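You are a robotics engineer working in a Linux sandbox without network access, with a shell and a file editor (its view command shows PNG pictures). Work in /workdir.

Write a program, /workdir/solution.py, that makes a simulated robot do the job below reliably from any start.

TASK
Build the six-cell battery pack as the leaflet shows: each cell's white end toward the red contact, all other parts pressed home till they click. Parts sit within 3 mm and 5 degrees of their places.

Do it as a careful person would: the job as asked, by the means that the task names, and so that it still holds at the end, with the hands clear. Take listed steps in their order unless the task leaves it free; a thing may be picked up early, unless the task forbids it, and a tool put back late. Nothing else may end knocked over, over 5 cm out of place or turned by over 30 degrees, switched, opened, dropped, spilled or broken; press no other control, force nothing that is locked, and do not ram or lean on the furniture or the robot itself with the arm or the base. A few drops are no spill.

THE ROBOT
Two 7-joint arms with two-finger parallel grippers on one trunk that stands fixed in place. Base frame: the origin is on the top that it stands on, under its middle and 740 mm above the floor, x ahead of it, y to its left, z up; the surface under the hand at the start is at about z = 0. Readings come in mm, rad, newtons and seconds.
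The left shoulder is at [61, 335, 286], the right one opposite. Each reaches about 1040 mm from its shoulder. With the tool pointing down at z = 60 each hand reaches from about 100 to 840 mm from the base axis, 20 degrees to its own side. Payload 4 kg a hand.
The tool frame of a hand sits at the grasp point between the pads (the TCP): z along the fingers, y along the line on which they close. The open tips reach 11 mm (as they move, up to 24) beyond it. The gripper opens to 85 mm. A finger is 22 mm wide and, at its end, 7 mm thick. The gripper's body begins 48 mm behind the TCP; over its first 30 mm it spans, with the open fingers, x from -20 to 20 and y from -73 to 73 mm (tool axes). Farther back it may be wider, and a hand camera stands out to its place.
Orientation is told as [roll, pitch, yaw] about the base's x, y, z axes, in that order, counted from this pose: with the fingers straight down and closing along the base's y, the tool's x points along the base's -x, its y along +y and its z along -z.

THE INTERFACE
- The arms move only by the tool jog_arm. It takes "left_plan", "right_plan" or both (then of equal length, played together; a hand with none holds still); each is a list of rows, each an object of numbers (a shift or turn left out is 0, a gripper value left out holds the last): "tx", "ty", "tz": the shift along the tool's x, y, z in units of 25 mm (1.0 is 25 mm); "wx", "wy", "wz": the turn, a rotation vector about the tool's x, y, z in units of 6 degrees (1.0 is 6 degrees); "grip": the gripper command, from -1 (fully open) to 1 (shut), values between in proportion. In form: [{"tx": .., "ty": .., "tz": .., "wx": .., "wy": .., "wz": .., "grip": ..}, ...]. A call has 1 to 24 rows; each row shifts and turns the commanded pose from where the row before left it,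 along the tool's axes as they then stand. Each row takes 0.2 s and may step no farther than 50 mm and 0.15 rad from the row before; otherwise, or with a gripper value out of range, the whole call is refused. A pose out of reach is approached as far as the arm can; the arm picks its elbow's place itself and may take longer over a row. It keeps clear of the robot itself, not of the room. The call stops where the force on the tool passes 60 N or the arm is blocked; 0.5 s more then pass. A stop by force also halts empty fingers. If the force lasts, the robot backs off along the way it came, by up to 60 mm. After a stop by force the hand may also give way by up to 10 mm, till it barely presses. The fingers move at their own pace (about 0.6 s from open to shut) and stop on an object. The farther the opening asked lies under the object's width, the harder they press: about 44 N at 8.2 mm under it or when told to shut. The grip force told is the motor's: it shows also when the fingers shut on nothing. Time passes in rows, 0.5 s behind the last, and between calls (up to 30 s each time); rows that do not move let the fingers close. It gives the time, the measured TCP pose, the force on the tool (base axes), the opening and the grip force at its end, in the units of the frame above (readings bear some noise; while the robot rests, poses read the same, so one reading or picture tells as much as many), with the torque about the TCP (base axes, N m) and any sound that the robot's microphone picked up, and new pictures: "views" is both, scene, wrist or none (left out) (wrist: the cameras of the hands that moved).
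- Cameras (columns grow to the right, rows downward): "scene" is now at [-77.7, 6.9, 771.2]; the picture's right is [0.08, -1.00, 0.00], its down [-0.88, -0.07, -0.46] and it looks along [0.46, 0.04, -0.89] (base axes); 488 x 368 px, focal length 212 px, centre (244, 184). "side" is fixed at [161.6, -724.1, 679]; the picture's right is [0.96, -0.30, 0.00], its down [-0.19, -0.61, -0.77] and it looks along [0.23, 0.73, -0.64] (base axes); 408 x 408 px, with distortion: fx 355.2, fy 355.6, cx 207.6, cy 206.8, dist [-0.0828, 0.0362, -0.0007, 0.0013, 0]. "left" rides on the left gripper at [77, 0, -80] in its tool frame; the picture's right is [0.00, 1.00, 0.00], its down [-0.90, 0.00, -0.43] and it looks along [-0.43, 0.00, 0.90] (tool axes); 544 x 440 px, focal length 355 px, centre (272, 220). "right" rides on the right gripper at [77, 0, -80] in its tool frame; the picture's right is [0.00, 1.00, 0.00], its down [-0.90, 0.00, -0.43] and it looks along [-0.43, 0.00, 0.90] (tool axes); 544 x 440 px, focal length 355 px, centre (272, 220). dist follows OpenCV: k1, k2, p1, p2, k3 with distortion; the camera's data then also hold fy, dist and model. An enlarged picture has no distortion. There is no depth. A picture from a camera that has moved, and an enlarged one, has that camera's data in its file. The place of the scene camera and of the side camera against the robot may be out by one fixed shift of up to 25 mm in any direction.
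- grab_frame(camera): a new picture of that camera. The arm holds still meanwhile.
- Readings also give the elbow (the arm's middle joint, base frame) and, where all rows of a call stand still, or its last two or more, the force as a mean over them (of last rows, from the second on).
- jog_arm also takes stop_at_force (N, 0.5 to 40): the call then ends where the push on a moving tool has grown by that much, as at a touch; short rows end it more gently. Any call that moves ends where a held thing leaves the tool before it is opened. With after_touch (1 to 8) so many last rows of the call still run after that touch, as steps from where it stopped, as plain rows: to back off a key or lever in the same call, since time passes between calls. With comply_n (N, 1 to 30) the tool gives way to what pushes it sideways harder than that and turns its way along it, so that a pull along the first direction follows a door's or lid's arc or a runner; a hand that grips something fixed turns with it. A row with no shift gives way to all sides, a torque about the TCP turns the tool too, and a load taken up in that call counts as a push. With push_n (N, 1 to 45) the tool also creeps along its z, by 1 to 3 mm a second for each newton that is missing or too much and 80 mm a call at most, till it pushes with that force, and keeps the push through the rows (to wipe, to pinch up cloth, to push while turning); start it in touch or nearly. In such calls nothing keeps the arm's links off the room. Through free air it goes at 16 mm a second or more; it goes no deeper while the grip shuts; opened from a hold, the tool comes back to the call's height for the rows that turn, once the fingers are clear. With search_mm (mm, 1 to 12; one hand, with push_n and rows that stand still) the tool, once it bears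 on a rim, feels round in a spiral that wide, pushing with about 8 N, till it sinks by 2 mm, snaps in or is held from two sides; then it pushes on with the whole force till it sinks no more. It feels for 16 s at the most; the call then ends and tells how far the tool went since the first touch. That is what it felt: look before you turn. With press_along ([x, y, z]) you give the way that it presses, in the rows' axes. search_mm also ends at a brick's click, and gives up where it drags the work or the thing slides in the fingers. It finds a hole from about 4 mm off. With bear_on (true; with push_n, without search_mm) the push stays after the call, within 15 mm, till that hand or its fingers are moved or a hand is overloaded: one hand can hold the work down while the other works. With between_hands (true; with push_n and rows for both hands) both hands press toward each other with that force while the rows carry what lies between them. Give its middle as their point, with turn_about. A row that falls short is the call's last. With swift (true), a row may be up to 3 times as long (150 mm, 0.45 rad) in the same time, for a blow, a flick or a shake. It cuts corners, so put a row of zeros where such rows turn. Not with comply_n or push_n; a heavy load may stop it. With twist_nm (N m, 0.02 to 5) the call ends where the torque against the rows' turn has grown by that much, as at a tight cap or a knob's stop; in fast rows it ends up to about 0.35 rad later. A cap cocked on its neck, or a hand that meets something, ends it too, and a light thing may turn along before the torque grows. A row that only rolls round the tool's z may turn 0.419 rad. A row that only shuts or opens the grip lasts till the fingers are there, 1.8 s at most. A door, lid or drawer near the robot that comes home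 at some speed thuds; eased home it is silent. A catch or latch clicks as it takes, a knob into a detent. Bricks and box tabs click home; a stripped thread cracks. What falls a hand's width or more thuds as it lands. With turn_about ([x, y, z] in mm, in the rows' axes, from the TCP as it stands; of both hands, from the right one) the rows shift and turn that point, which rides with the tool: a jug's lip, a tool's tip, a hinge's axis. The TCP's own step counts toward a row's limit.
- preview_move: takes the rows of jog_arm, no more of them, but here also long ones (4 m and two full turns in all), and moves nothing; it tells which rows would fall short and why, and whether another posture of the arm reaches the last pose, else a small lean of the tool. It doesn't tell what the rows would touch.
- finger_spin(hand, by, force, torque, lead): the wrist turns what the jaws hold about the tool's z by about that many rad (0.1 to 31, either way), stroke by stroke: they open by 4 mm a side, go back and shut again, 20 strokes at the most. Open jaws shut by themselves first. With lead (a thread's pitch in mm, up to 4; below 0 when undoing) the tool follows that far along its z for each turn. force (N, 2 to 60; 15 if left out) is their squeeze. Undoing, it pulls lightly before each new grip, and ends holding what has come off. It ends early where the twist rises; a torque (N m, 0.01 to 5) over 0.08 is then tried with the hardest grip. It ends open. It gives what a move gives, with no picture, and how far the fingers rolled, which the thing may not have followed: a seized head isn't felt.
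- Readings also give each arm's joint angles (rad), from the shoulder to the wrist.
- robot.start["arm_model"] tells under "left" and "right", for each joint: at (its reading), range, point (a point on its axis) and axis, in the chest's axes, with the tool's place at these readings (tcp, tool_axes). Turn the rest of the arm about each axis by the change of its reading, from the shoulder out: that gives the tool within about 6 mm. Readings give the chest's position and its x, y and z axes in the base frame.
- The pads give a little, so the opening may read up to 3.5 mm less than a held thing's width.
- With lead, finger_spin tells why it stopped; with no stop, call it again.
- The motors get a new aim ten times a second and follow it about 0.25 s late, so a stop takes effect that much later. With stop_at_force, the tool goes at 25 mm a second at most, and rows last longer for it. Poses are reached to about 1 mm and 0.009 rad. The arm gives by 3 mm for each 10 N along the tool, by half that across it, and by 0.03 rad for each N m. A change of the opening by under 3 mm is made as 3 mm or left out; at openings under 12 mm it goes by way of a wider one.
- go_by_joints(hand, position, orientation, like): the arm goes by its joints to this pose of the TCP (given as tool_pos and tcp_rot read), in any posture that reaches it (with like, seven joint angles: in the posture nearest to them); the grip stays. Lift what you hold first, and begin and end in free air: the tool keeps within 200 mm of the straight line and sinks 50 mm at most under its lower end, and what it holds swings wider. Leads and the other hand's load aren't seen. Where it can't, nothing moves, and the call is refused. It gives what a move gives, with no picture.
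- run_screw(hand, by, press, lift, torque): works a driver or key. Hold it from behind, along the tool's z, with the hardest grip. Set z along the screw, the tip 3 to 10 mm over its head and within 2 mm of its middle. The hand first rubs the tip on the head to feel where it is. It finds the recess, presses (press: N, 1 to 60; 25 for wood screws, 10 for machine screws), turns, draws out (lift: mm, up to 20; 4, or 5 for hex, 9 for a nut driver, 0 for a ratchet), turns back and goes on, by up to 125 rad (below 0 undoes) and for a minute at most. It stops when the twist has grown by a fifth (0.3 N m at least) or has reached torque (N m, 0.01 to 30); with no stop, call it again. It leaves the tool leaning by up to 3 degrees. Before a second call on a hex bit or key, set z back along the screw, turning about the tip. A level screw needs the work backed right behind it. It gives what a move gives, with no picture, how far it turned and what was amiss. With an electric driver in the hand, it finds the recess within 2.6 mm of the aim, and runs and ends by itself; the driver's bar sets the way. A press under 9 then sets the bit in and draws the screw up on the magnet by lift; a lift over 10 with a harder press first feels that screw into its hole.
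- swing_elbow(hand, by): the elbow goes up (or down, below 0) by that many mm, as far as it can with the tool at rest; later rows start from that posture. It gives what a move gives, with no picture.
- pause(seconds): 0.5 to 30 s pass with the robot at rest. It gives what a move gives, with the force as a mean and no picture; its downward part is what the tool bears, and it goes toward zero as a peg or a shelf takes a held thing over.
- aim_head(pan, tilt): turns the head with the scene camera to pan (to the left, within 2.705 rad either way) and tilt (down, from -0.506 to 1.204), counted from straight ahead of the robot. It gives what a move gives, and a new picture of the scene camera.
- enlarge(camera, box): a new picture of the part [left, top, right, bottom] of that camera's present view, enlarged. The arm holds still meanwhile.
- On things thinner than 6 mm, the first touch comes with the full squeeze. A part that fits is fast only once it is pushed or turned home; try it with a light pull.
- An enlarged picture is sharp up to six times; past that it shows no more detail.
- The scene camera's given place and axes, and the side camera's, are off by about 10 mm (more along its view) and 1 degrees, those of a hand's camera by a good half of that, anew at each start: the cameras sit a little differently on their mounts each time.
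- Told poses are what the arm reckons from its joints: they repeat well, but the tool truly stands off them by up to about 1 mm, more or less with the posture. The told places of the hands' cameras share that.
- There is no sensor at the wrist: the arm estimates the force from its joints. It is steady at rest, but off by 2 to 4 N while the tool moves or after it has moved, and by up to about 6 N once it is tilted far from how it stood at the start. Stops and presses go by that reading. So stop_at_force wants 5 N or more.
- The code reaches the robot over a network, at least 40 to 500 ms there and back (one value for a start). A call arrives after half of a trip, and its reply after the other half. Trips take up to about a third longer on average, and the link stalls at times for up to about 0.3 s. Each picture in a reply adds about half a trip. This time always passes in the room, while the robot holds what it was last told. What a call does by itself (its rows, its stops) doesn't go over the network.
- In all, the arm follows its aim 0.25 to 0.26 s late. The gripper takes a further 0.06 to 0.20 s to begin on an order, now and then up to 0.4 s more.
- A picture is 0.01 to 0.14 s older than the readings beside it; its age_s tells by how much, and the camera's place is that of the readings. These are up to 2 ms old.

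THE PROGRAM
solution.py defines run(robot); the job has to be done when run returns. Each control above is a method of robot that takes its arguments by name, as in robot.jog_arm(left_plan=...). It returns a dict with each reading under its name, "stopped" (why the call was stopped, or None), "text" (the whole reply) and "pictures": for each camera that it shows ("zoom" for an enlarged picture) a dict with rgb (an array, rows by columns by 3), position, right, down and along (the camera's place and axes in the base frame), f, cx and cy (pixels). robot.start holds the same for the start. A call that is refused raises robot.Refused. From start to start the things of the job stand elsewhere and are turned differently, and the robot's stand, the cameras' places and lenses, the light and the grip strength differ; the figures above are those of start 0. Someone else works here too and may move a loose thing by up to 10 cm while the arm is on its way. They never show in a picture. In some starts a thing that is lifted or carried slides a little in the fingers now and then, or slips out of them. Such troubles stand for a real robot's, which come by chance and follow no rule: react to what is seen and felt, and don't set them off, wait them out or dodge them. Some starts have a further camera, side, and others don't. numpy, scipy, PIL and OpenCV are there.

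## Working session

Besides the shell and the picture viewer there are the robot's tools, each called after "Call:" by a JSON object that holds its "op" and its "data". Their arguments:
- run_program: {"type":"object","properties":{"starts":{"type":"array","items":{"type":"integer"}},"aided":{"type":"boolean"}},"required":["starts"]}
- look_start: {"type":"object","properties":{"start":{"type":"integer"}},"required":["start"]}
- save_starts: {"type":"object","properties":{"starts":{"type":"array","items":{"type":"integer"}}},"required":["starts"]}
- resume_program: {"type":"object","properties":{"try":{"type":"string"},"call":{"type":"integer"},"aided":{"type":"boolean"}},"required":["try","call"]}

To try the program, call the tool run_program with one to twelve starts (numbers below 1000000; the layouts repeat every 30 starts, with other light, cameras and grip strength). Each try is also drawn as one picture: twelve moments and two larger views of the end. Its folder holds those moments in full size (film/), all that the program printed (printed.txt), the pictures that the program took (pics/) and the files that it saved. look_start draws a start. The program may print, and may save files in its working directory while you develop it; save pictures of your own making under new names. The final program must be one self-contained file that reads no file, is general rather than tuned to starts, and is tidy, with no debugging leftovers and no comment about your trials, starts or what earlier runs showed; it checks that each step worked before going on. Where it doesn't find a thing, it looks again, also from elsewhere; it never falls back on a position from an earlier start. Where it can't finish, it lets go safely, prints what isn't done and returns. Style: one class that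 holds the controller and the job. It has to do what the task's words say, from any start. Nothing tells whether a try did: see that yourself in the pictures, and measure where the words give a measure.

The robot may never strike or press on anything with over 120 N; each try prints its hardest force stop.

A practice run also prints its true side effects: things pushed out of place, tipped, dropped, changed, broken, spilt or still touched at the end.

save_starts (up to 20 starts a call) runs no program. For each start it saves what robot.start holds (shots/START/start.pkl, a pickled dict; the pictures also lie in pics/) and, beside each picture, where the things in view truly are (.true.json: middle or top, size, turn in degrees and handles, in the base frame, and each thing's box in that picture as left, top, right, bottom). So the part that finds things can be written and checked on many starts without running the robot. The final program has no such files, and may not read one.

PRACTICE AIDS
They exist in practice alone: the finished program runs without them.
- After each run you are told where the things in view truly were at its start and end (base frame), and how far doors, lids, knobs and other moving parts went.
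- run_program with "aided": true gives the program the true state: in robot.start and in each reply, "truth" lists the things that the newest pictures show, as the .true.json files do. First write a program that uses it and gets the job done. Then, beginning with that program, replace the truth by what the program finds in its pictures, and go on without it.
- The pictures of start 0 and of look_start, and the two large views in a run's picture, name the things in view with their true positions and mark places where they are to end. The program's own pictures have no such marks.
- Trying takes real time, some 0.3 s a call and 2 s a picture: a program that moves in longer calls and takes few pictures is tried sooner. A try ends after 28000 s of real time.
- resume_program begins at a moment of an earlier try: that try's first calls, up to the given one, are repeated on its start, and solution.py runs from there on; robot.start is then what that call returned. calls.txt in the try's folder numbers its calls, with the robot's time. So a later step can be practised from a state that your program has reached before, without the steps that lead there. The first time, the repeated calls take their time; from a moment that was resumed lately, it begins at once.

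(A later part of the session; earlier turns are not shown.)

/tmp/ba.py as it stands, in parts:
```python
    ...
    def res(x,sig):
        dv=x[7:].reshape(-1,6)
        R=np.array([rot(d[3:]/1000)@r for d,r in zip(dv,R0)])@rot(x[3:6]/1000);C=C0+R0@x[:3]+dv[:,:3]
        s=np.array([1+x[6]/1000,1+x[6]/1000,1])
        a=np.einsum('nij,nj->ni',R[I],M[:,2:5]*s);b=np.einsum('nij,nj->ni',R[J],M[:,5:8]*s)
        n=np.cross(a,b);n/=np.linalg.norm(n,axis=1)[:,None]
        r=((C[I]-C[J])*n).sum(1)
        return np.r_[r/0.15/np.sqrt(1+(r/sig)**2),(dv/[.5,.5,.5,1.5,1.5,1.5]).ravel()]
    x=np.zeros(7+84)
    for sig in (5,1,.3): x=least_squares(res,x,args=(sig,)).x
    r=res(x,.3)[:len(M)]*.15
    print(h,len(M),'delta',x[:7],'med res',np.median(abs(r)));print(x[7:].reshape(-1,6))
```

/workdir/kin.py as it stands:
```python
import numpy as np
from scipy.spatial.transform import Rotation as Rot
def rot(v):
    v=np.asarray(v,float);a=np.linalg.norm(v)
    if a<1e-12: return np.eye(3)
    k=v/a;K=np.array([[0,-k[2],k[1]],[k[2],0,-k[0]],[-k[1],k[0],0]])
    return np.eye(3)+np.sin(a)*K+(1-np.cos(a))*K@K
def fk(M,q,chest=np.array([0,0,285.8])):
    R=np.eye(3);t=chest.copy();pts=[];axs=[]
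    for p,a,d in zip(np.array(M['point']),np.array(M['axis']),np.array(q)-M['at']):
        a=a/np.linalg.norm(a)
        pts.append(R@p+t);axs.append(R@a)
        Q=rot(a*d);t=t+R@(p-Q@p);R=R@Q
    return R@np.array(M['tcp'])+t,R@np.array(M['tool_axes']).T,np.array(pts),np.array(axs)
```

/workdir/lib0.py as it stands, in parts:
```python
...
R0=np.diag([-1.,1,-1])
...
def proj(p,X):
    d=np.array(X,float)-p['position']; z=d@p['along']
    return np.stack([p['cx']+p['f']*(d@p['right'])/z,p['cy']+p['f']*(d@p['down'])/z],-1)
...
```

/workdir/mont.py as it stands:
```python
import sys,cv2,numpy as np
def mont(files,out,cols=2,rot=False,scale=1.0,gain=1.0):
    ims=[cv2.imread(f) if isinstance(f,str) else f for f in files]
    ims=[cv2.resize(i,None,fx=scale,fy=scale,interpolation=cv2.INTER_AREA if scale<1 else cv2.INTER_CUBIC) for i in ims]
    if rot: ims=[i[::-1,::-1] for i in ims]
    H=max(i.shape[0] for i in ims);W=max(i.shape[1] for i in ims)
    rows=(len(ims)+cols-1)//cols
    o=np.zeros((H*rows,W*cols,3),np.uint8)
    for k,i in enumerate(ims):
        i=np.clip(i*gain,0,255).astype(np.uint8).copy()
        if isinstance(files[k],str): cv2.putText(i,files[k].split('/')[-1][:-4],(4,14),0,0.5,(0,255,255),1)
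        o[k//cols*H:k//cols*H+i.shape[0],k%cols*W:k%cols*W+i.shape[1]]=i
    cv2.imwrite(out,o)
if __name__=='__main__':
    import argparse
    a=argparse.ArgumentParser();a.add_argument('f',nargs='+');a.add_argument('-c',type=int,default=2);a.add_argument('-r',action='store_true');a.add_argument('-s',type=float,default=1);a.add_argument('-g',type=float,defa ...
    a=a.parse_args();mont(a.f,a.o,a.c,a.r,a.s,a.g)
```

View /workdir/v/a.png

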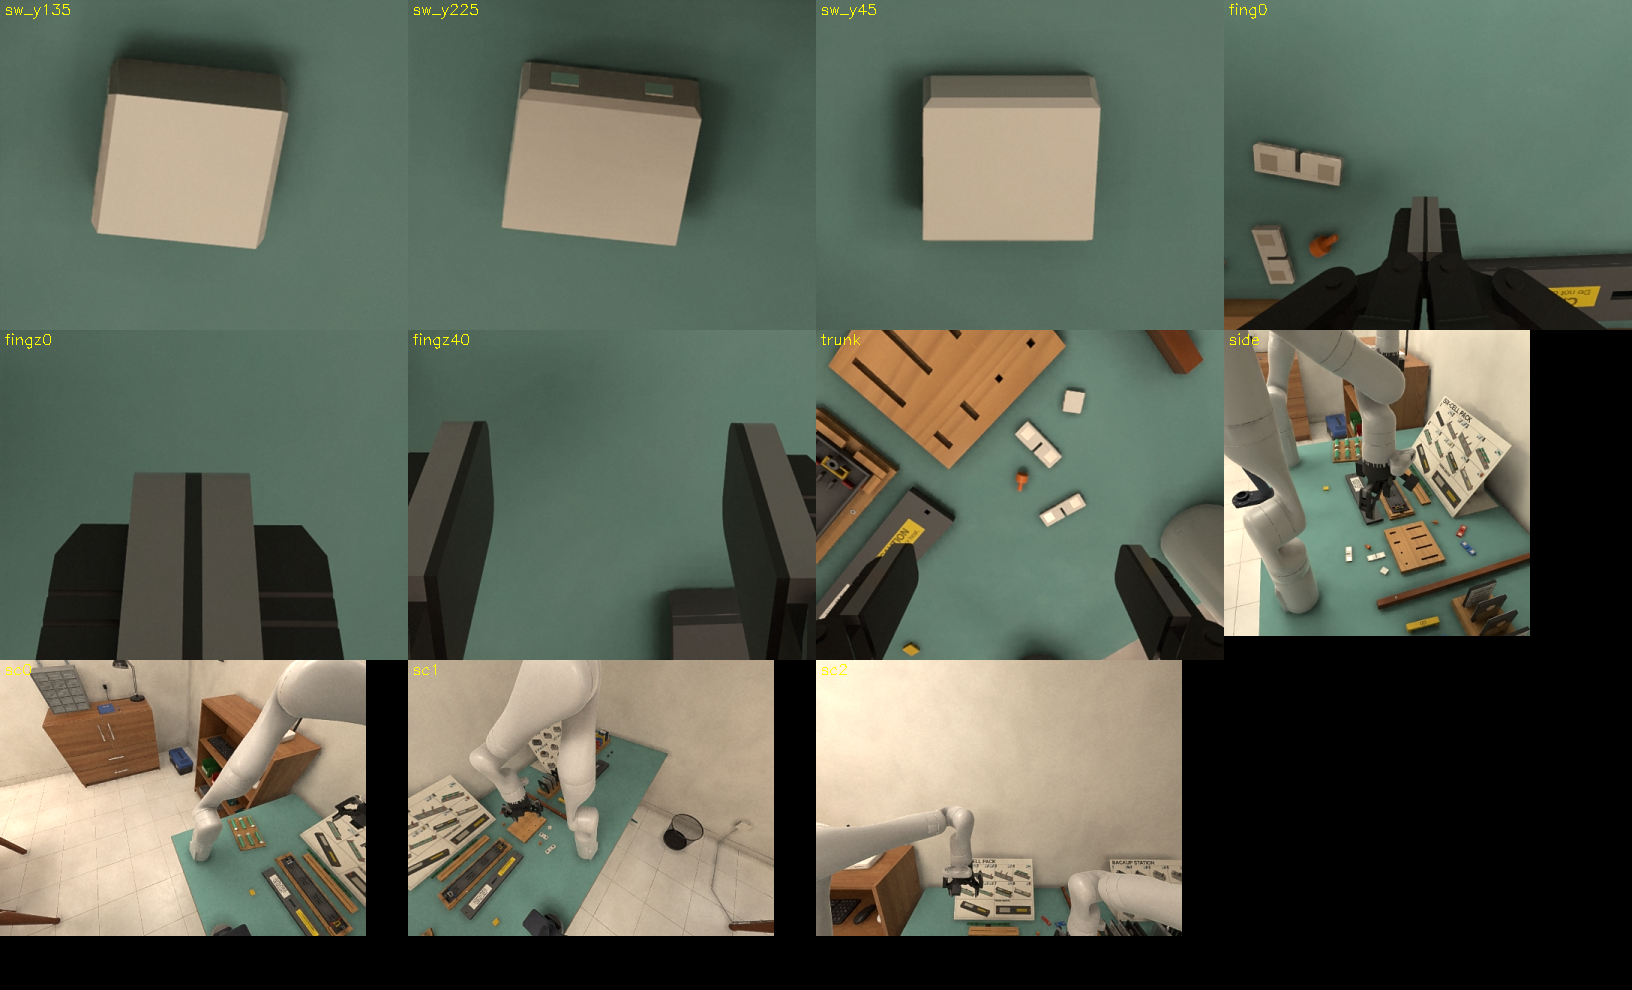

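```bash
cd /workdir; kill -- -$(cat /tmp/bash_jobs.1000/aa33fd099739/pid); python3 - <<'E'
s=open('/tmp/ba.py').read()
s=s.replace("return np.r_[r/0.15/np.sqrt(1+(r/sig)**2),","return np.r_[r/0.15,")
s=s.replace("    for sig in (5,1,.3): x=least_squares(res,x,args=(sig,)).x\n","""    for sig in (5,3,1,1,.5,.3,.2,.2):
        r=res(x,sig);w=np.ones(len(r));w[:len(M)]=1/(1+(r[:len(M)]*.15/sig)**2)
        Jm=np.stack([(res(x+e*1e-3,sig)-r)/1e-3 for e in np.eye(len(x))],1)
        H=Jm.T@(Jm*w[:,None])+1e-4*np.eye(len(x));x=x-np.linalg.solve(H,Jm.T@(w*r))
    print('sd',np.sqrt(np.diag(np.linalg.inv(H)))[:7])
""")
open('/tmp/ba.py','w').write(s)
E
export OPENBLAS_NUM_THREADS=1; time timeout 200 python3 /tmp/ba.py; d=runs/007_start0; python3 mont.py $d/hold_*.png $d/lf_?.png $d/rack_?.png -c 4 -g 1.3 -s 0.75
```

```text
sd [ 0.56 16.25 89.45  1.38  9.03 99.59  1.53]
right 306 delta [   -0.65   111.86  -428.39   178.97    10.14  -102.62 -1000.  ] med res 0.03316873259343594
[[-0.12 -0.06 -0.    0.04  0.61  0.  ]
 [ 0.15  0.16  0.08  0.7  -0.84  0.35]
 [ 0.25  0.03  0.   -0.1  -1.11  0.  ]
 [-0.16 -0.14 -0.11 -0.81  0.9   0.03]
 [-0.02  0.07  0.    0.39  0.17  0.  ]
 [-0.19 -0.06 -0.03 -0.32  0.82  0.42]
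 [ 0.07 -0.23 -0.   -1.11 -0.36  0.01]
 [ 0.04  0.22  0.06  1.05 -0.08 -0.41]
 [ 0.07 -0.09 -0.   -0.39 -0.23  0.  ]
 [ 0.01  0.38 -0.    1.67 -0.04 -0.86]
 [ 0.01 -0.44  0.   -1.55 -0.19  0.  ]
 [ 0.01  0.02 -0.01  0.1  -0.04 -0.02]
 [-0.09  0.17 -0.    0.23  0.34 -0.  ]
 [-0.02 -0.03  0.02 -0.18  0.1  -0.05]]
sd [ 5.17 19.11 91.92 16.35 12.64 99.54  0.93]
left 87 delta [  -2.35  117.04 -447.24  182.27   12.62  -97.86 -999.9 ] med res 0.08123301585065935
[[-0.01 -0.15 -0.   -0.76  0.03 -0.  ]
 [-0.03  0.17 -0.02  0.81  0.2   0.41]
 [-0.02 -0.02 -0.   -0.12  0.09  0.  ]
 [ 0.07  0.03  0.04  0.19 -0.41 -0.08]
 [-0.12 -0.26  0.   -1.34  0.6   0.01]
 [ 0.12  0.1   0.05  0.6  -0.59 -0.3 ]
 [-0.13 -0.08 -0.   -0.43  0.66  0.  ]
 [ 0.08  0.24  0.06  1.23 -0.28 -0.54]
 [ 0.06  0.02 -0.    0.09 -0.31  0.  ]
 [ 0.04  0.03 -0.02  0.15 -0.25 -0.07]
 [-0.13 -0.21  0.   -1.08  0.62 -0.  ]
 [-0.07 -0.02  0.03 -0.13  0.36 -0.08]
 [-0.07 -0.09  0.   -0.43  0.34 -0.  ]
 [ 0.18  0.26 -0.13  1.57 -0.88  0.46]]
real	0m4.156s
user	0m3.833s
sys	0m0.515s
```

View /workdir/v/a.png

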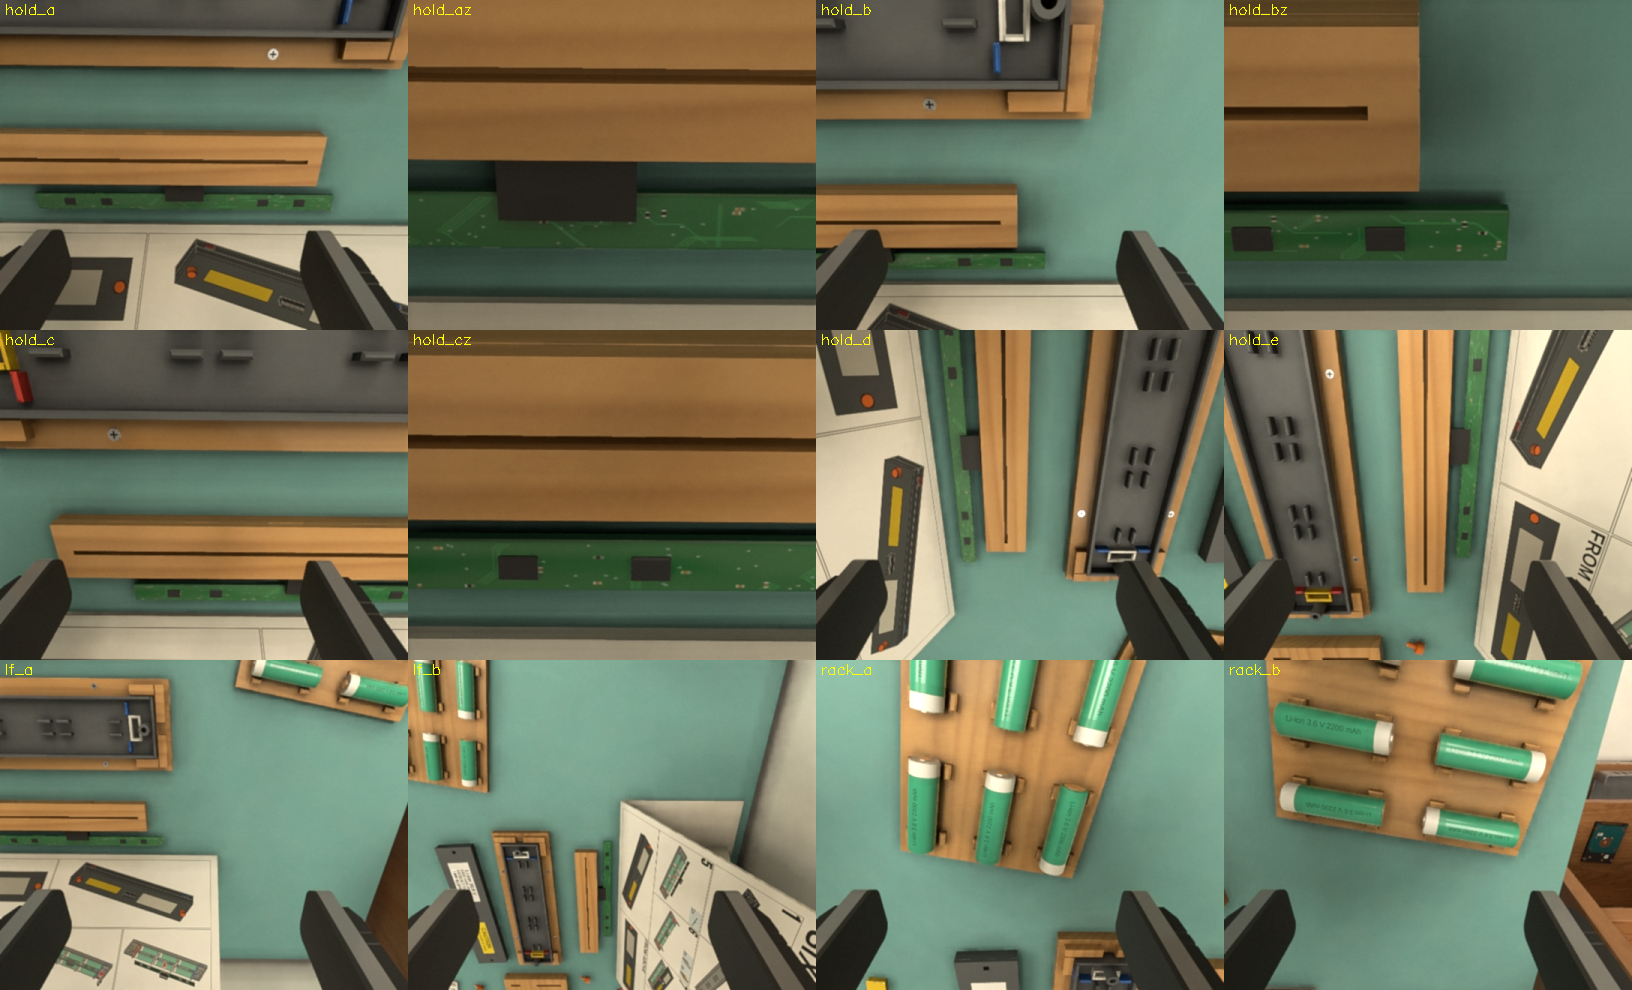

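```bash
cd /workdir; cat > meas.py <<'E'
"""offline measuring tool: parametric convex models fitted to edges"""
import numpy as np,cv2,pickle,itertools
from scipy.spatial import ConvexHull
from types import SimpleNamespace as NS
from kin import rot
np.set_printoptions(precision=2,suppress=True,linewidth=170)
def box(x0,x1,y0,y1,z0,z1): return np.array(list(itertools.product((x0,x1),(y0,y1),(z0,z1))),float)
def cbox(x0,x1,y0,y1,z0,z1,c,cb=0):
    """box with chamfered top (c) and bottom (cb)"""
    P=[(x,y,z1-c) for x in(x0,x1) for y in(y0,y1)]+[(x,y,z0+cb) for x in(x0,x1) for y in(y0,y1)]
    if c: P+=[(x,y,z1) for x in(x0+c,x1-c) for y in(y0+c,y1-c)]
    if cb: P+=[(x,y,z0) for x in(x0+cb,x1-cb) for y in(y0+cb,y1-cb)]
    return np.array(P,float)
def lathe(prof,x=0,y=0,n=32):
    a=np.arange(n)*2*np.pi/n
    return np.array([(x+r*np.cos(t),y+r*np.sin(t),z) for r,z in prof for t in a])
def hull(P):
    H=ConvexHull(P);eq=H.equations;E=[]
    for i,(s,nb) in enumerate(zip(H.simplices,H.neighbors)):
        for k,j in enumerate(nb):
            if j>i and eq[i,:3]@eq[j,:3]<0.99999: E.append((*np.delete(s,k),i,j))
    return NS(P=P,eq=eq,ueq=np.unique(eq.round(6),axis=0),E=np.array(E))
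def load(f,hand):
    p=pickle.load(open(f+'.pkl','rb'));R=np.stack([p['right'],p['down'],p['along']],1);u,_,v=np.linalg.svd(R)
    return NS(R0=u@v,p0=p['position'],f=p['f'],c=np.array([p['cx'],p['cy']])-.5,img=p['rgb'].astype(np.float32),hand=hand,name=f.split('/')[-1])
def hidden(X,C,S,eps=0.05):
    h=np.zeros(len(X),bool)
    for s in S:
        a=X@s.ueq[:,:3].T+s.ueq[:,3]+eps; b=s.ueq[:,:3]@C+s.ueq[:,3]+eps
        with np.errstate(all='ignore'): t=a/(a-b)
        lo=np.where((a>0)&(b<=0),t,0).max(1);hi=np.where((a<=0)&(b>0),t,1).min(1)
        h|=(lo<hi)&~((a>0)&(b>0)).any(1)
    return h
def samples(S,C,step):
    out=[]
    for k,s in enumerate(S):
        for i,j,a,b in s.E:
            fa=s.eq[a,:3]@C+s.eq[a,3]>0;fb=s.eq[b,:3]@C+s.eq[b,3]>0
            if not(fa or fb) or (fa and fb and s.eq[a,:3]@s.eq[b,:3]>0.9): continue
            L=np.linalg.norm(s.P[i]-s.P[j]);n=int(np.clip(L/step,1,60))
            out+=[(k,i,j,(m+.5)/n) for m in range(n)]
    return np.array(out)
def pts(PP,sm):
    off=np.cumsum([0]+[len(p) for p in PP]);A=np.vstack(PP);k=off[sm[:,0].astype(int)]
    a=A[k+sm[:,1].astype(int)];b=A[k+sm[:,2].astype(int)];t=sm[:,3:]
    d=b-a
    return a+t*d,d/np.linalg.norm(d,axis=1)[:,None]
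def cam(v,P):
    d=[P.get(f'{v.hand}{i}',0) for i in range(6)];e=[P.get(f'@{v.name}{i}',0) for i in range(6)]
    return rot(np.array(e[3:])/1000)@v.R0@rot(np.array(d[3:])/1000),v.p0+v.R0@d[:3]+e[:3]
def prj(v,P,X):
    R,p=cam(v,P);d=(X-p)@R;return d[:,:2]/d[:,2:]*v.f*(1+P.get('ff',0)/1000)+v.c
def search(v,u,n,rng,thr=4):
    st=max(.5,rng/24);s=np.arange(-rng-2*st,rng+2.01*st,st);t=np.stack([-n[:,1],n[:,0]],1)
    img=cv2.GaussianBlur(v.img,(0,0),max(.6,st*.7))
    pr=0
    for k in(-1.5,0,1.5):
        g=(u+k*t)[:,None]+s[None,:,None]*n[:,None];g=g.astype(np.float32)
        pr=pr+cv2.remap(img,g[...,0],g[...,1],cv2.INTER_CUBIC,borderMode=cv2.BORDER_REPLICATE)/3
    G=np.linalg.norm(pr[:,2:]-pr[:,:-2],axis=2)/(2*st)*max(1,st);s=s[1:-1]
    pk=(G[:,1:-1]>=G[:,2:])&(G[:,1:-1]>G[:,:-2])&(G[:,1:-1]>thr)
    sc=pk*np.sqrt(G[:,1:-1])*np.exp(-.5*(s[1:-1]/(rng*.6))**2)
    i=sc.argmax(1)+1;r=np.arange(len(u));a,b,c=G[r,i-1],G[r,i],G[r,i+1]
    return s[i]+st*.5*(a-c)/np.minimum(a-2*b+c,-1e-6),sc.max(1)>0
def place(PP,x,y,z,yaw,R=None):
    Q=rot([0,0,np.radians(yaw)]);Q=Q if R is None else Q@R
    return [p@Q.T+[x,y,z] for p in PP]
def fit(build,P,free,views,ranges,step=2,perview=None,thr=4,verbose=True,prior={}):
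    P=dict(P);free=list(free);pri={k:prior.get(k,20.) for k in free};P0=dict(P)
    for k in free: P.setdefault(k,0);P0.setdefault(k,0)
    if perview:
        for v in views:
            for i in range(6): k=f'@{v.name}{i}';free.append(k);P.setdefault(k,0);P0[k]=0;pri[k]=perview[i//3]
    for rg in ranges:
        data=[]
        for v in views:
            PP=build(P,v);S=[hull(p) for p in PP]
            R,C=cam(v,P);sm=samples(S,C,step);X,T=pts(PP,sm);u=prj(v,P,X)
            ok=(u[:,0]>4)&(u[:,0]<v.img.shape[1]-5)&(u[:,1]>4)&(u[:,1]<v.img.shape[0]-5)&(((X-C)@R)[:,2]>10)
            ok[ok]&=~hidden(X[ok],C,S)
            sm,X,T,u=sm[ok],X[ok],T[ok],u[ok]
            if len(u)==0: continue
            t=prj(v,P,X+T*.1)-u;t/=np.linalg.norm(t,axis=1)[:,None];n=np.stack([t[:,1],-t[:,0]],1)
            k=v.f/np.median(((X-C)@R)[:,2]);rp=max(rg*k,1.5)
            d,ok=search(v,u,n,rp,thr)
            v.last=(u,ok)
            data.append((v,sm[ok],n[ok],(u+d[:,None]*n)[ok],k,rp))
        def res1(P,d): v,sm,n,q,k,rp=d;return ((prj(v,P,pts(build(P,v),sm)[0])-q)*n).sum(1)
        for it in range(2):
            H=np.diag([1/pri[k]**2 for k in free]);g=np.array([(P[k]-P0[k])/pri[k]**2 for k in free]);al=[]
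            for d in data:
                r=res1(P,d);w=1/(1+(r/(d[5]*.35))**2)/1.0;al.append(r/d[4])
                idx=[i for i,k in enumerate(free) if not k.startswith('@') or k[1:-1]==d[0].name]
                J=np.stack([(res1({**P,free[i]:P[free[i]]+1e-3},d)-r)/1e-3 for i in idx],1)
                H[np.ix_(idx,idx)]+=J.T@(J*w[:,None]);g[idx]+=J.T@(w*r)
            for k,dx in zip(free,np.linalg.solve(H,g)): P[k]-=dx
    sd=np.sqrt(np.diag(np.linalg.inv(H)))
    if verbose:
        print('med res mm %.3f n %d'%(np.median(abs(np.concatenate(al))),sum(map(len,al))),' '.join(f'{k}={P[k]:.2f}'+(f'(±{s:.1f})' if s>.08 else '') for k,s in zip(free,sd) if k[0]!='@'))
    return P
def draw(build,P,v,step=.7,gain=1.4):
    PP=build(P,v);S=[hull(p) for p in PP];R,C=cam(v,P);X,T=pts(PP,samples(S,C,step));X=X[~hidden(X,C,S)]
    im=np.clip(v.img[...,::-1]*gain,0,255).astype(np.uint8).copy()
    for q in prj(v,P,X).round().astype(int):
        if 0<=q[0]<im.shape[1] and 0<=q[1]<im.shape[0]: im[q[1],q[0]]=(255,0,255)
    cv2.putText(im,v.name,(4,14),0,.5,(0,255,255),1)
    return im
def back(v,P,uv,z):
    R,p=cam(v,P);d=R@np.r_[(np.array(uv)-v.c)/v.f,1];return p+d*(z-p[2])/d[2]
def rect(v,P,x0,x1,y0,y1,z,k,grid=10):
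    xs=np.arange(x0,x1,1/k);ys=np.arange(y0,y1,1/k)
    X=np.stack([*np.meshgrid(xs,ys,indexing='ij'),np.full((len(xs),len(ys)),z)],-1)
    u=prj(v,P,X.reshape(-1,3)).reshape(len(xs),len(ys),2).astype(np.float32)
    im=np.clip(cv2.remap(v.img,u[...,0],u[...,1],cv2.INTER_CUBIC)[...,::-1]*1.5,0,255).astype(np.uint8).copy()
    for x in np.arange(np.ceil(x0/grid)*grid,x1,grid):
        r=int(round((x-x0)*k));im[r:r+1,::4]=255;cv2.putText(im,f'{x:.0f}',(0,r),0,.4,(0,255,255),1)
    for y in np.arange(np.ceil(y0/grid)*grid,y1,grid):
        r=int(round((y-y0)*k));im[::4,r:r+1]=255;cv2.putText(im,f'{y:.0f}',(r,10),0,.35,(0,255,255),1)
    return im
E
export OPENBLAS_NUM_THREADS=1; python3 - <<'E'
from meas import *
from mont import mont
v=load('runs/007_start0/cal_right0','right');w=load('runs/005_start0/blockfar','right')
a=rect(w,{},320,510,-340,-130,15,3.5,20)
l=load('runs/005_start0/tray_top-105','left');b=rect(l,{},380,465,-150,-55,12,8)
mont([a,b],'v/a.png')
E
```

```text
(no output)
```

View /workdir/v/a.png

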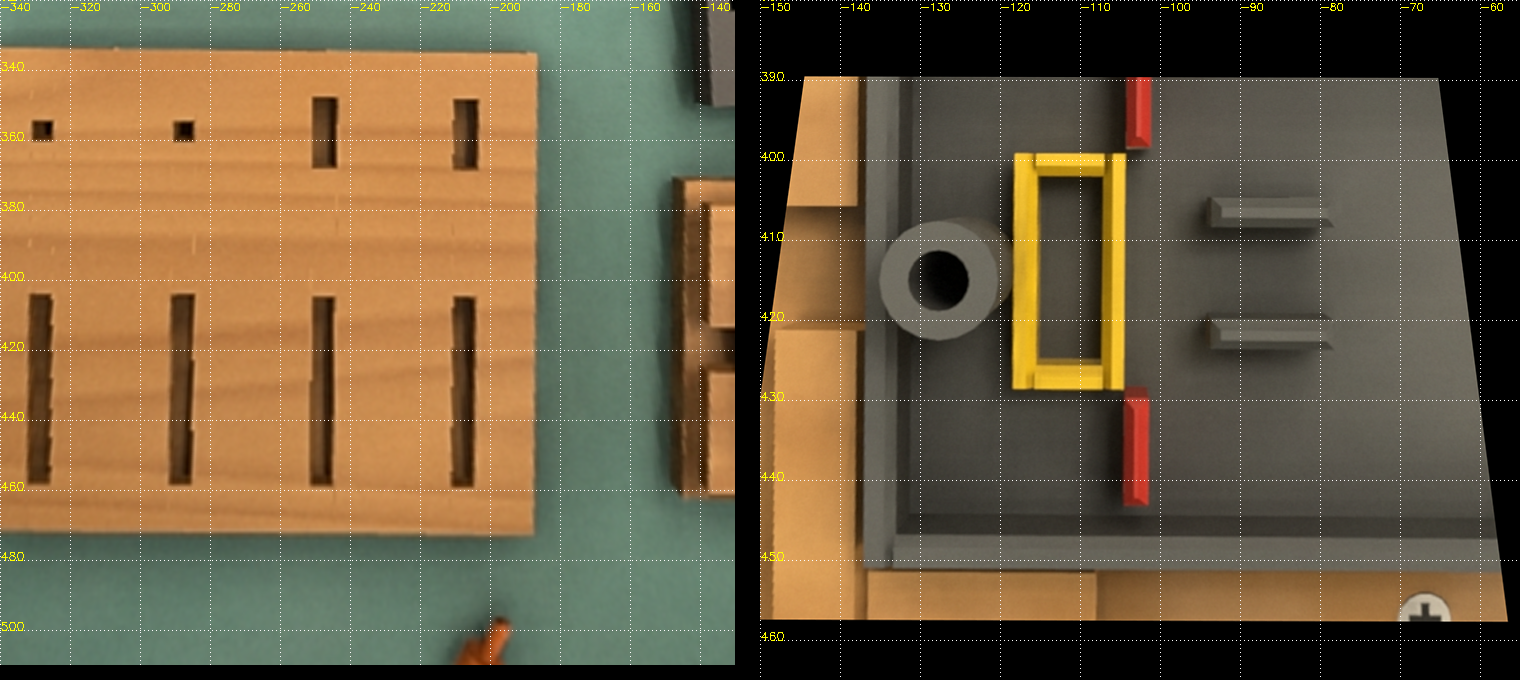

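```bash
cd /workdir; export OPENBLAS_NUM_THREADS=1; cat > /tmp/f1.py <<'E'
import sys;sys.path.insert(0,'/workdir')
from meas import *
from mont import mont
def block(P,v):
    h=P['h'];L=P['L']/2;W=P['W']/2
    S=[box(-L,L,-W,W,0,h)]
    for i in range(4):
        y=(i-1.5)*P['pitch']
        S.append(box(P['sx']-P['sl']/2,P['sx']+P['sl']/2,y-P['sw']/2,y+P['sw']/2,h,h+.06))
        a,b=(P['pw'],P['pw']) if i<2 else (P['fl'],P['fw'])
        S.append(box(P['fx']-a/2,P['fx']+a/2,y-b/2,y+b/2,h,h+.06))
    return place(S,P['x'],P['y'],P['z'],P['yaw'])
V=[load(f'runs/007_start0/cal_right{k}','right') for k in range(14)]+[load('runs/005_start0/'+n,'right') for n in('blockfar','block0','block90')]
P=dict(x=403,y=-269,z=0,yaw=0,h=15,L=138,W=160,pitch=40,sx=28,sl=53,sw=6,fx=-45,pw=6,fl=20,fw=7)
cal=[f'right{i}' for i in range(6)]
P=fit(block,P,['x','y','yaw']+cal,V,[10,8,6,4],step=4,thr=8)
P=fit(block,P,[k for k in P if k!='z'],V,[4,3,2,1],step=3,thr=8)
P=fit(block,P,[k for k in P if k[0]!='@']+['ff'],V,[1,.6,.4],step=3,perview=(.05,.15))
print(np.array([[P[f'@{v.name}{i}'] for i in range(6)] for v in V]))
pickle.dump(P,open('/tmp/Pblock.pkl','wb'))
ims=[draw(block,P,V[i]) for i in (0,5)]
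v=load('runs/005_start0/lid','left');ims.append(rect(v,{},265,365,-140,160,13,2.2,20))
v=load('runs/003_start0/tray','left');ims.append(rect(v,{},360,580,-140,170,20,2,20))
mont(ims,'v/a.png')
E
time python3 /tmp/f1.py
```

```text
med res mm 0.301 n 4041 x=404.21 y=-265.34 yaw=-0.40 right0=0.12 right1=4.40 right2=2.38 right3=14.94(±0.3) right4=8.06(±0.3) right5=-1.20(±0.6)
med res mm 0.093 n 5333 x=404.63 y=-265.44 yaw=-0.09 h=16.16 L=136.38 W=160.30(±0.1) pitch=40.04 sx=28.02 sl=53.93 sw=6.67 fx=-45.09 pw=5.92 fl=20.20 fw=7.22 right0=-0.05 right1=3.07 right2=1.84(±0.1) right3=6.42(±0.3) right4=8.86(±0.3) right5=-5.54(±0.6)
med res mm 0.051 n 5496 x=404.65 y=-265.45 z=0.45(±0.1) yaw=-0.04 h=15.78(±0.1) L=136.36(±0.1) W=160.33(±0.2) pitch=40.04 sx=28.04 sl=53.87 sw=6.66 fx=-45.07 pw=5.92 fl=20.23 fw=7.24 right0=0.11(±0.1) right1=3.12(±0.1) right2=1.73(±0.2) right3=6.42(±0.4) right4=8.16(±0.5) right5=-6.54(±0.9) ff=0.22(±1.2)
[[ 0.14 -0.04 -0.03 -0.06 -0.24  0.05]
 [ 0.01  0.08  0.05  0.14 -0.07  0.07]
 [ 0.15 -0.04  0.01 -0.07 -0.27 -0.02]
 [-0.05 -0.05 -0.01 -0.09  0.08  0.  ]
 [ 0.04 -0.15  0.05 -0.27 -0.07  0.  ]
 [-0.1  -0.    0.01 -0.01  0.17  0.1 ]
 [ 0.04  0.09  0.02  0.16 -0.07 -0.01]
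 [-0.04  0.05  0.01  0.09  0.07 -0.01]
 [ 0.11 -0.06 -0.   -0.1  -0.18  0.01]
 [-0.04 -0.02 -0.02 -0.01  0.04  0.02]
 [-0.1  -0.01 -0.04 -0.01  0.17 -0.01]
 [ 0.03  0.01 -0.03  0.06 -0.07  0.  ]
 [-0.09  0.06 -0.02  0.11  0.15 -0.  ]
 [-0.02 -0.    0.01 -0.01  0.03 -0.04]
 [ 0.01  0.1   0.    0.24 -0.02  0.07]
 [-0.    0.02  0.02  0.03 -0.01 -0.  ]
 [-0.07 -0.03 -0.04 -0.07  0.11  0.02]]
real	0m3.209s
user	0m3.052s
sys	0m0.107s
```

View /workdir/v/a.png

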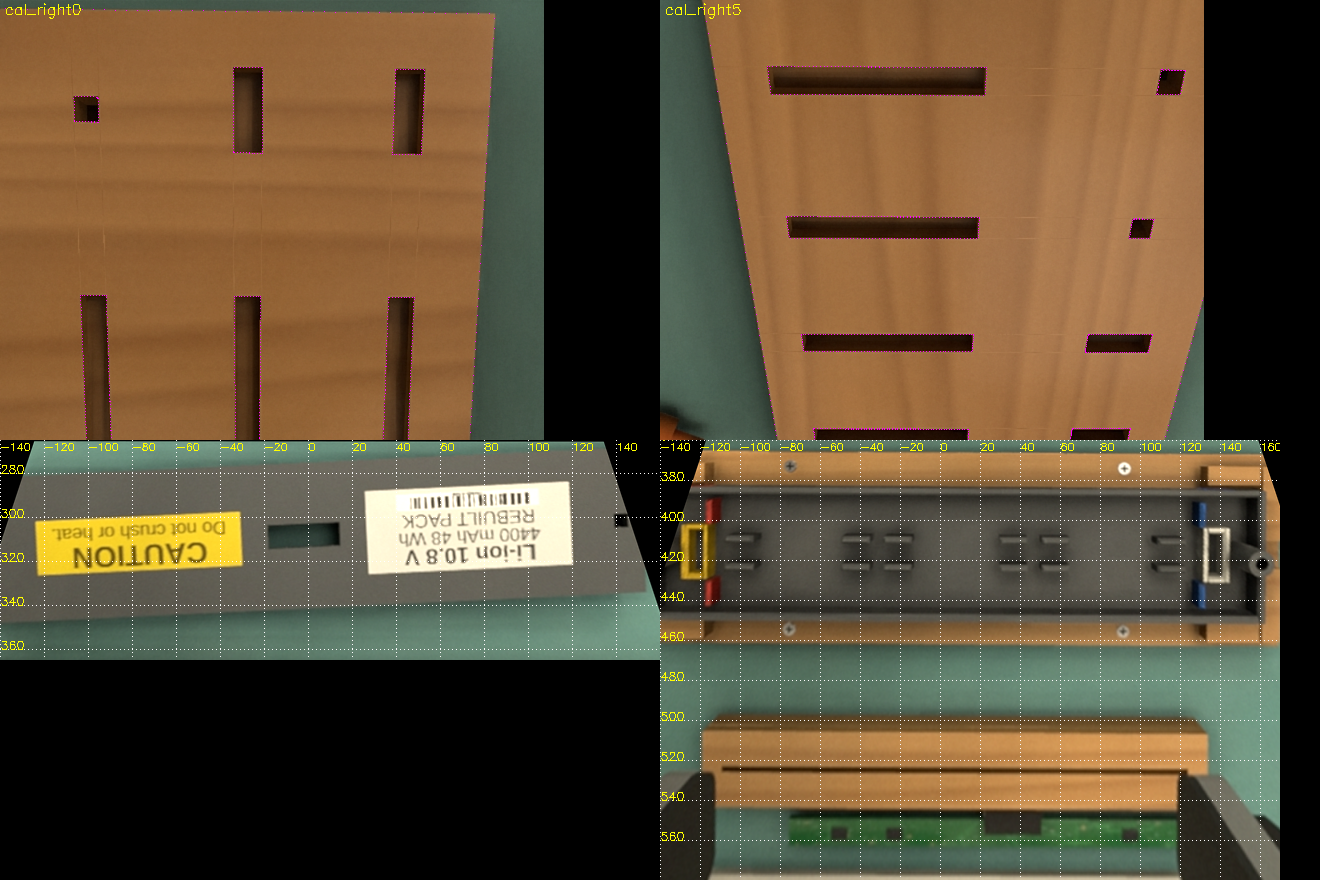

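```bash
cd /workdir; export OPENBLAS_NUM_THREADS=1; cat > /tmp/f2.py <<'E'
import sys;sys.path.insert(0,'/workdir')
from meas import *
from mont import mont
def lid(P,v):
    h=P['h'];L=P['L']/2;W=P['W']/2
    d=lambda x,l,w:box(x-l/2,x+l/2,-w/2,w/2,h,h+.06)
    S=[box(-L,L,-W,W,0,h),d(P['wx'],P['wl'],P['ww']),d(P['yx'],P['yl'],P['yw']),d(0,P['cl'],P['cw']),d(P['hx'],P['hw'],P['hw']),d(-P['hx'],P['hw'],P['hw'])]
    return place(S,P['x'],P['y'],P['z'],P['yaw'])
V=[load(f'runs/007_start0/cal_left{k}','left') for k in range(14)]+[load('runs/005_start0/'+n,'left') for n in('lid','lid_mid','lid_end')]
P=dict(x=314,y=4,z=0,yaw=-87,h=13,L=280,W=60,wx=-72,wl=88,ww=36,yx=72,yl=88,yw=24,cl=30,cw=11,hx=133,hw=6)
cal=[f'left{i}' for i in range(6)]
P=fit(lid,P,cal,V,[10,8,6,4],step=4,thr=8)
P=fit(lid,P,[k for k in P if k not in('z','h')],V,[4,3,2,1],step=3,thr=8)
P=fit(lid,P,[k for k in P if k[0]!='@'],V,[1,.6,.4],step=3,perview=(.05,.15))
pickle.dump(P,open('/tmp/Plid.pkl','wb'))
ims=[draw(lid,P,V[i]) for i in (14,16)]
v=load('runs/005_start0/tray_top-105','left');ims.append(rect(v,P,385,455,-145,-65,20,7))
v=load('runs/005_start0/tray_obl-105','left');ims.append(rect(v,P,375,445,-145,-65,20,7))
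mont(ims,'v/a.png')
E
time python3 /tmp/f2.py
```

```text
med res mm 0.613 n 863 left0=13.53(±0.1) left1=6.12(±0.2) left2=13.70 left3=23.95(±0.9) left4=-38.79(±0.7) left5=-17.98(±0.3)
med res mm 0.109 n 998 x=315.31 y=5.64(±0.1) yaw=-87.18(±0.1) L=275.29(±0.4) W=59.06 wx=-67.01(±0.1) wl=82.70(±0.1) ww=33.64 yx=67.47(±0.1) yl=83.70(±0.2) yw=21.92 cl=29.37 cw=9.65 hx=128.82(±0.2) hw=5.72(±0.1) left0=7.91(±0.2) left1=-1.17(±0.2) left2=22.39(±0.2) left3=-3.60(±1.2) left4=-4.15(±1.0) left5=-2.75(±1.4)
med res mm 0.043 n 1251 x=314.55(±0.1) y=5.19(±0.2) z=2.25(±0.2) yaw=-87.11(±0.1) h=12.37(±0.1) L=279.90(±0.6) W=59.99(±0.1) wx=-68.03(±0.2) wl=84.12(±0.2) ww=34.07 yx=67.92(±0.2) yl=84.09(±0.3) yw=22.15 cl=29.74(±0.1) cw=9.82 hx=130.93(±0.3) hw=5.82(±0.1) left0=6.47(±0.3) left1=-0.27(±0.2) left2=18.80(±0.4) left3=-2.28(±1.1) left4=2.52(±1.3) left5=-2.18(±2.0)
real	0m2.279s
user	0m2.194s
sys	0m0.066s
```

View /workdir/v/a.png

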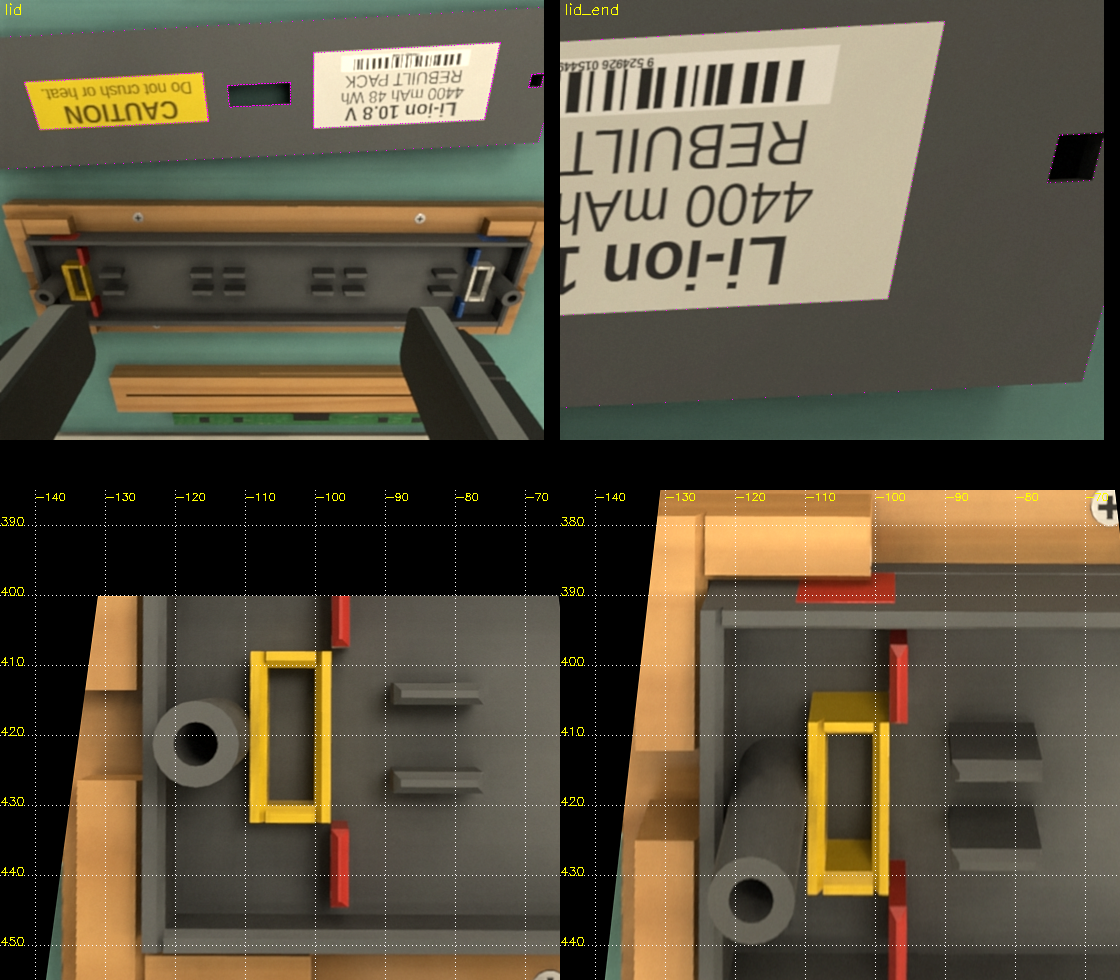

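```bash
cd /workdir; export OPENBLAS_NUM_THREADS=1; cat > /tmp/f3.py <<'E'
import sys;sys.path.insert(0,'/workdir')
from meas import *
from mont import mont
def mir(S,x=True,y=True):
    if x: S=S+[s*[-1,1,1] for s in S]
    if y: S=S+[s*[1,-1,1] for s in S]
    return S
def tray(P,v):
    p=NS(**{k:a for k,a in P.items() if k[0]!='@'})
    L=p.L/2;W=p.W/2
    S=[box(-p.JL/2,p.JL/2,-p.JW/2,p.JW/2,0,p.jz),box(-L+.1,L-.1,-W+.1,W-.1,p.jz,p.fz)]
    wall=lambda:np.array([(x,y,z) for x in(-L,L) for y,z in((W,p.jz),(W,p.wz),(W-p.wt+p.wc,p.wz),(W-p.wt,p.wz-p.wc),(W-p.wt,p.jz))])
    S+=mir([wall()],x=False)
    S+=mir([np.array([(x,y,z) for y in(-W+1,W-1) for x,z in((L,p.jz),(L,p.wz),(L-p.wt+p.wc,p.wz),(L-p.wt,p.wz-p.wc),(L-p.wt,p.jz))]),
       lathe([(p.pr,p.fz),(p.pr,p.pz)],p.px,n=24),lathe([(p.hr,p.pz),(p.hr,p.pz+.06)],p.px,n=24)],y=False)
    rib=lambda x0,x1:cbox(x0,x1,p.ry-p.rt/2,p.ry+p.rt/2,p.fz,p.rz,p.rc)
    S+=mir([rib(p.e0,p.e1),rib(p.a0,p.a1),rib(p.b0,p.b1),cbox(p.c0,p.c1,p.cy0,p.cy1,p.fz,p.cz,p.cc),
       box(p.k0,L,W+p.kg,W+p.kw,p.jz,p.kz),box(L+p.kg,L+p.kw,p.ky,W+p.kw,p.jz,p.kz)])
    def sw(ax,c,i,o,a,b):
        Q=np.array([(c+u,t,z) for t in(a,b) for u,z in((o,p.fz),(o,p.sz),(i+np.sign(o)*p.sc,p.sz),(i,p.sz-p.sc),(i,p.fz))])
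        return Q[:,[1,0,2]] if ax else Q
    so=[sw(0,p.sx,s*p.si,s*p.so,-p.sY,p.sY) for s in(1,-1)]+[sw(1,0,s*p.sy,s*p.sY,p.sx-p.si,p.sx+p.si) for s in(1,-1)]
    S+=mir(so,y=False)
    return place(S,P['x'],P['y'],P['z'],P['yaw'])
import glob
if __name__=='__main__':
    V=[load(f'runs/007_start0/cal_left{k}','left') for k in range(0,14,2)]+[load(n[:-4],'left') for n in sorted(glob.glob('runs/005_start0/tray*.pkl'))]
    P={k:a for k,a in pickle.load(open('/tmp/Plid.pkl','rb')).items() if k.startswith('left')}
    P.update(x=420.3,y=15.3,z=0,yaw=-90,L=280,W=60,JL=312,JW=88,jz=10,fz=12,wz=21,wt=3,wc=1,pr=5.3,pz=33,px=131,hr=2.7,ry=6.3,rt=3,rz=20,rc=1,e0=91.6,e1=104.5,a0=20,a1=32.7,b0=39,b1=52,c0=110.6,c1=113.2,cy0=12.5,cy1=24.5,cz=20,cc=.8,k0=116,kg=.4,kw=10,kz=17,ky=6,sx=119,si=3.4,so=5.7,sy=10,sY=12.2,sz=20,sc=.8)
    P=fit(tray,P,['x','y','yaw','z','JL','JW','jz','kz','kw','pz'],V,[3,2,1.5],step=3)
    P=fit(tray,P,[k for k in P if k not in('z',)and not k.startswith('left')],V,[1.2,.8,.6],step=2,prior={k:.2 for k in P})
    P=fit(tray,P,[k for k in P if k not in('z',)],V,[.5,.4,.3],step=1.5,perview=(.05,.15),prior={k:.5 for k in P})
    pickle.dump(P,open('/tmp/Ptray.pkl','wb'))
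    mont([draw(tray,P,v,gain=1.6) for v in V if v.name in('tray_obl-105','tray_side_l','tray_top60','cal_left4')],'v/a.png',scale=1.3)
E
time python3 /tmp/f3.py
```

```text
med res mm 0.255 n 5417 x=420.19 y=15.61 yaw=-90.04 z=1.39 JL=309.84 JW=91.78 jz=9.65 kz=16.58 kw=10.45 pz=31.97
med res mm 0.144 n 6284 x=420.19 y=15.59 yaw=-90.02 L=279.81 W=59.98 JL=309.95 JW=91.76 jz=9.63 fz=12.84 wz=21.71 wt=3.04 wc=0.96 pr=5.52 pz=31.93 px=130.81 hr=2.79 ry=6.29 rt=2.98 rz=20.73 rc=0.96 e0=92.03 e1=104.74 a0=19.95 a1=32.61 b0=38.99 b1=51.91 c0=110.99 c1=113.42 cy0=12.80 cy1=24.13 cz=20.17 cc=0.39 k0=116.37 kg=0.35 kw=10.53 kz=16.73 ky=6.56 sx=119.29 si=3.46 so=5.74 sy=9.88 sY=12.22 sz=19.17 sc=0.99
med res mm 0.027 n 7613 left0=6.20 left1=-0.08 left2=18.43 left3=-0.87(±0.3) left4=3.67(±0.3) left5=-5.78(±0.2) x=420.18 y=15.48 yaw=-90.03 L=279.85 W=60.01 JL=309.86 JW=91.84 jz=9.86 fz=12.95 wz=21.89 wt=3.08 wc=1.02 pr=5.54 pz=32.17 px=130.90 hr=2.80 ry=6.29 rt=3.06 rz=20.89 rc=1.00 e0=91.92 e1=104.74 a0=19.98 a1=32.79 b0=39.14 b1=51.98 c0=111.04 c1=113.61 cy0=12.94 cy1=24.05 cz=19.91 cc=-0.01 k0=116.47 kg=0.48 kw=10.59 kz=16.91 ky=6.55 sx=119.41 si=3.43 so=5.79 sy=9.91 sY=12.29 sz=18.93 sc=1.02
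real	0m13.615s
user	0m13.386s
sys	0m0.140s
```

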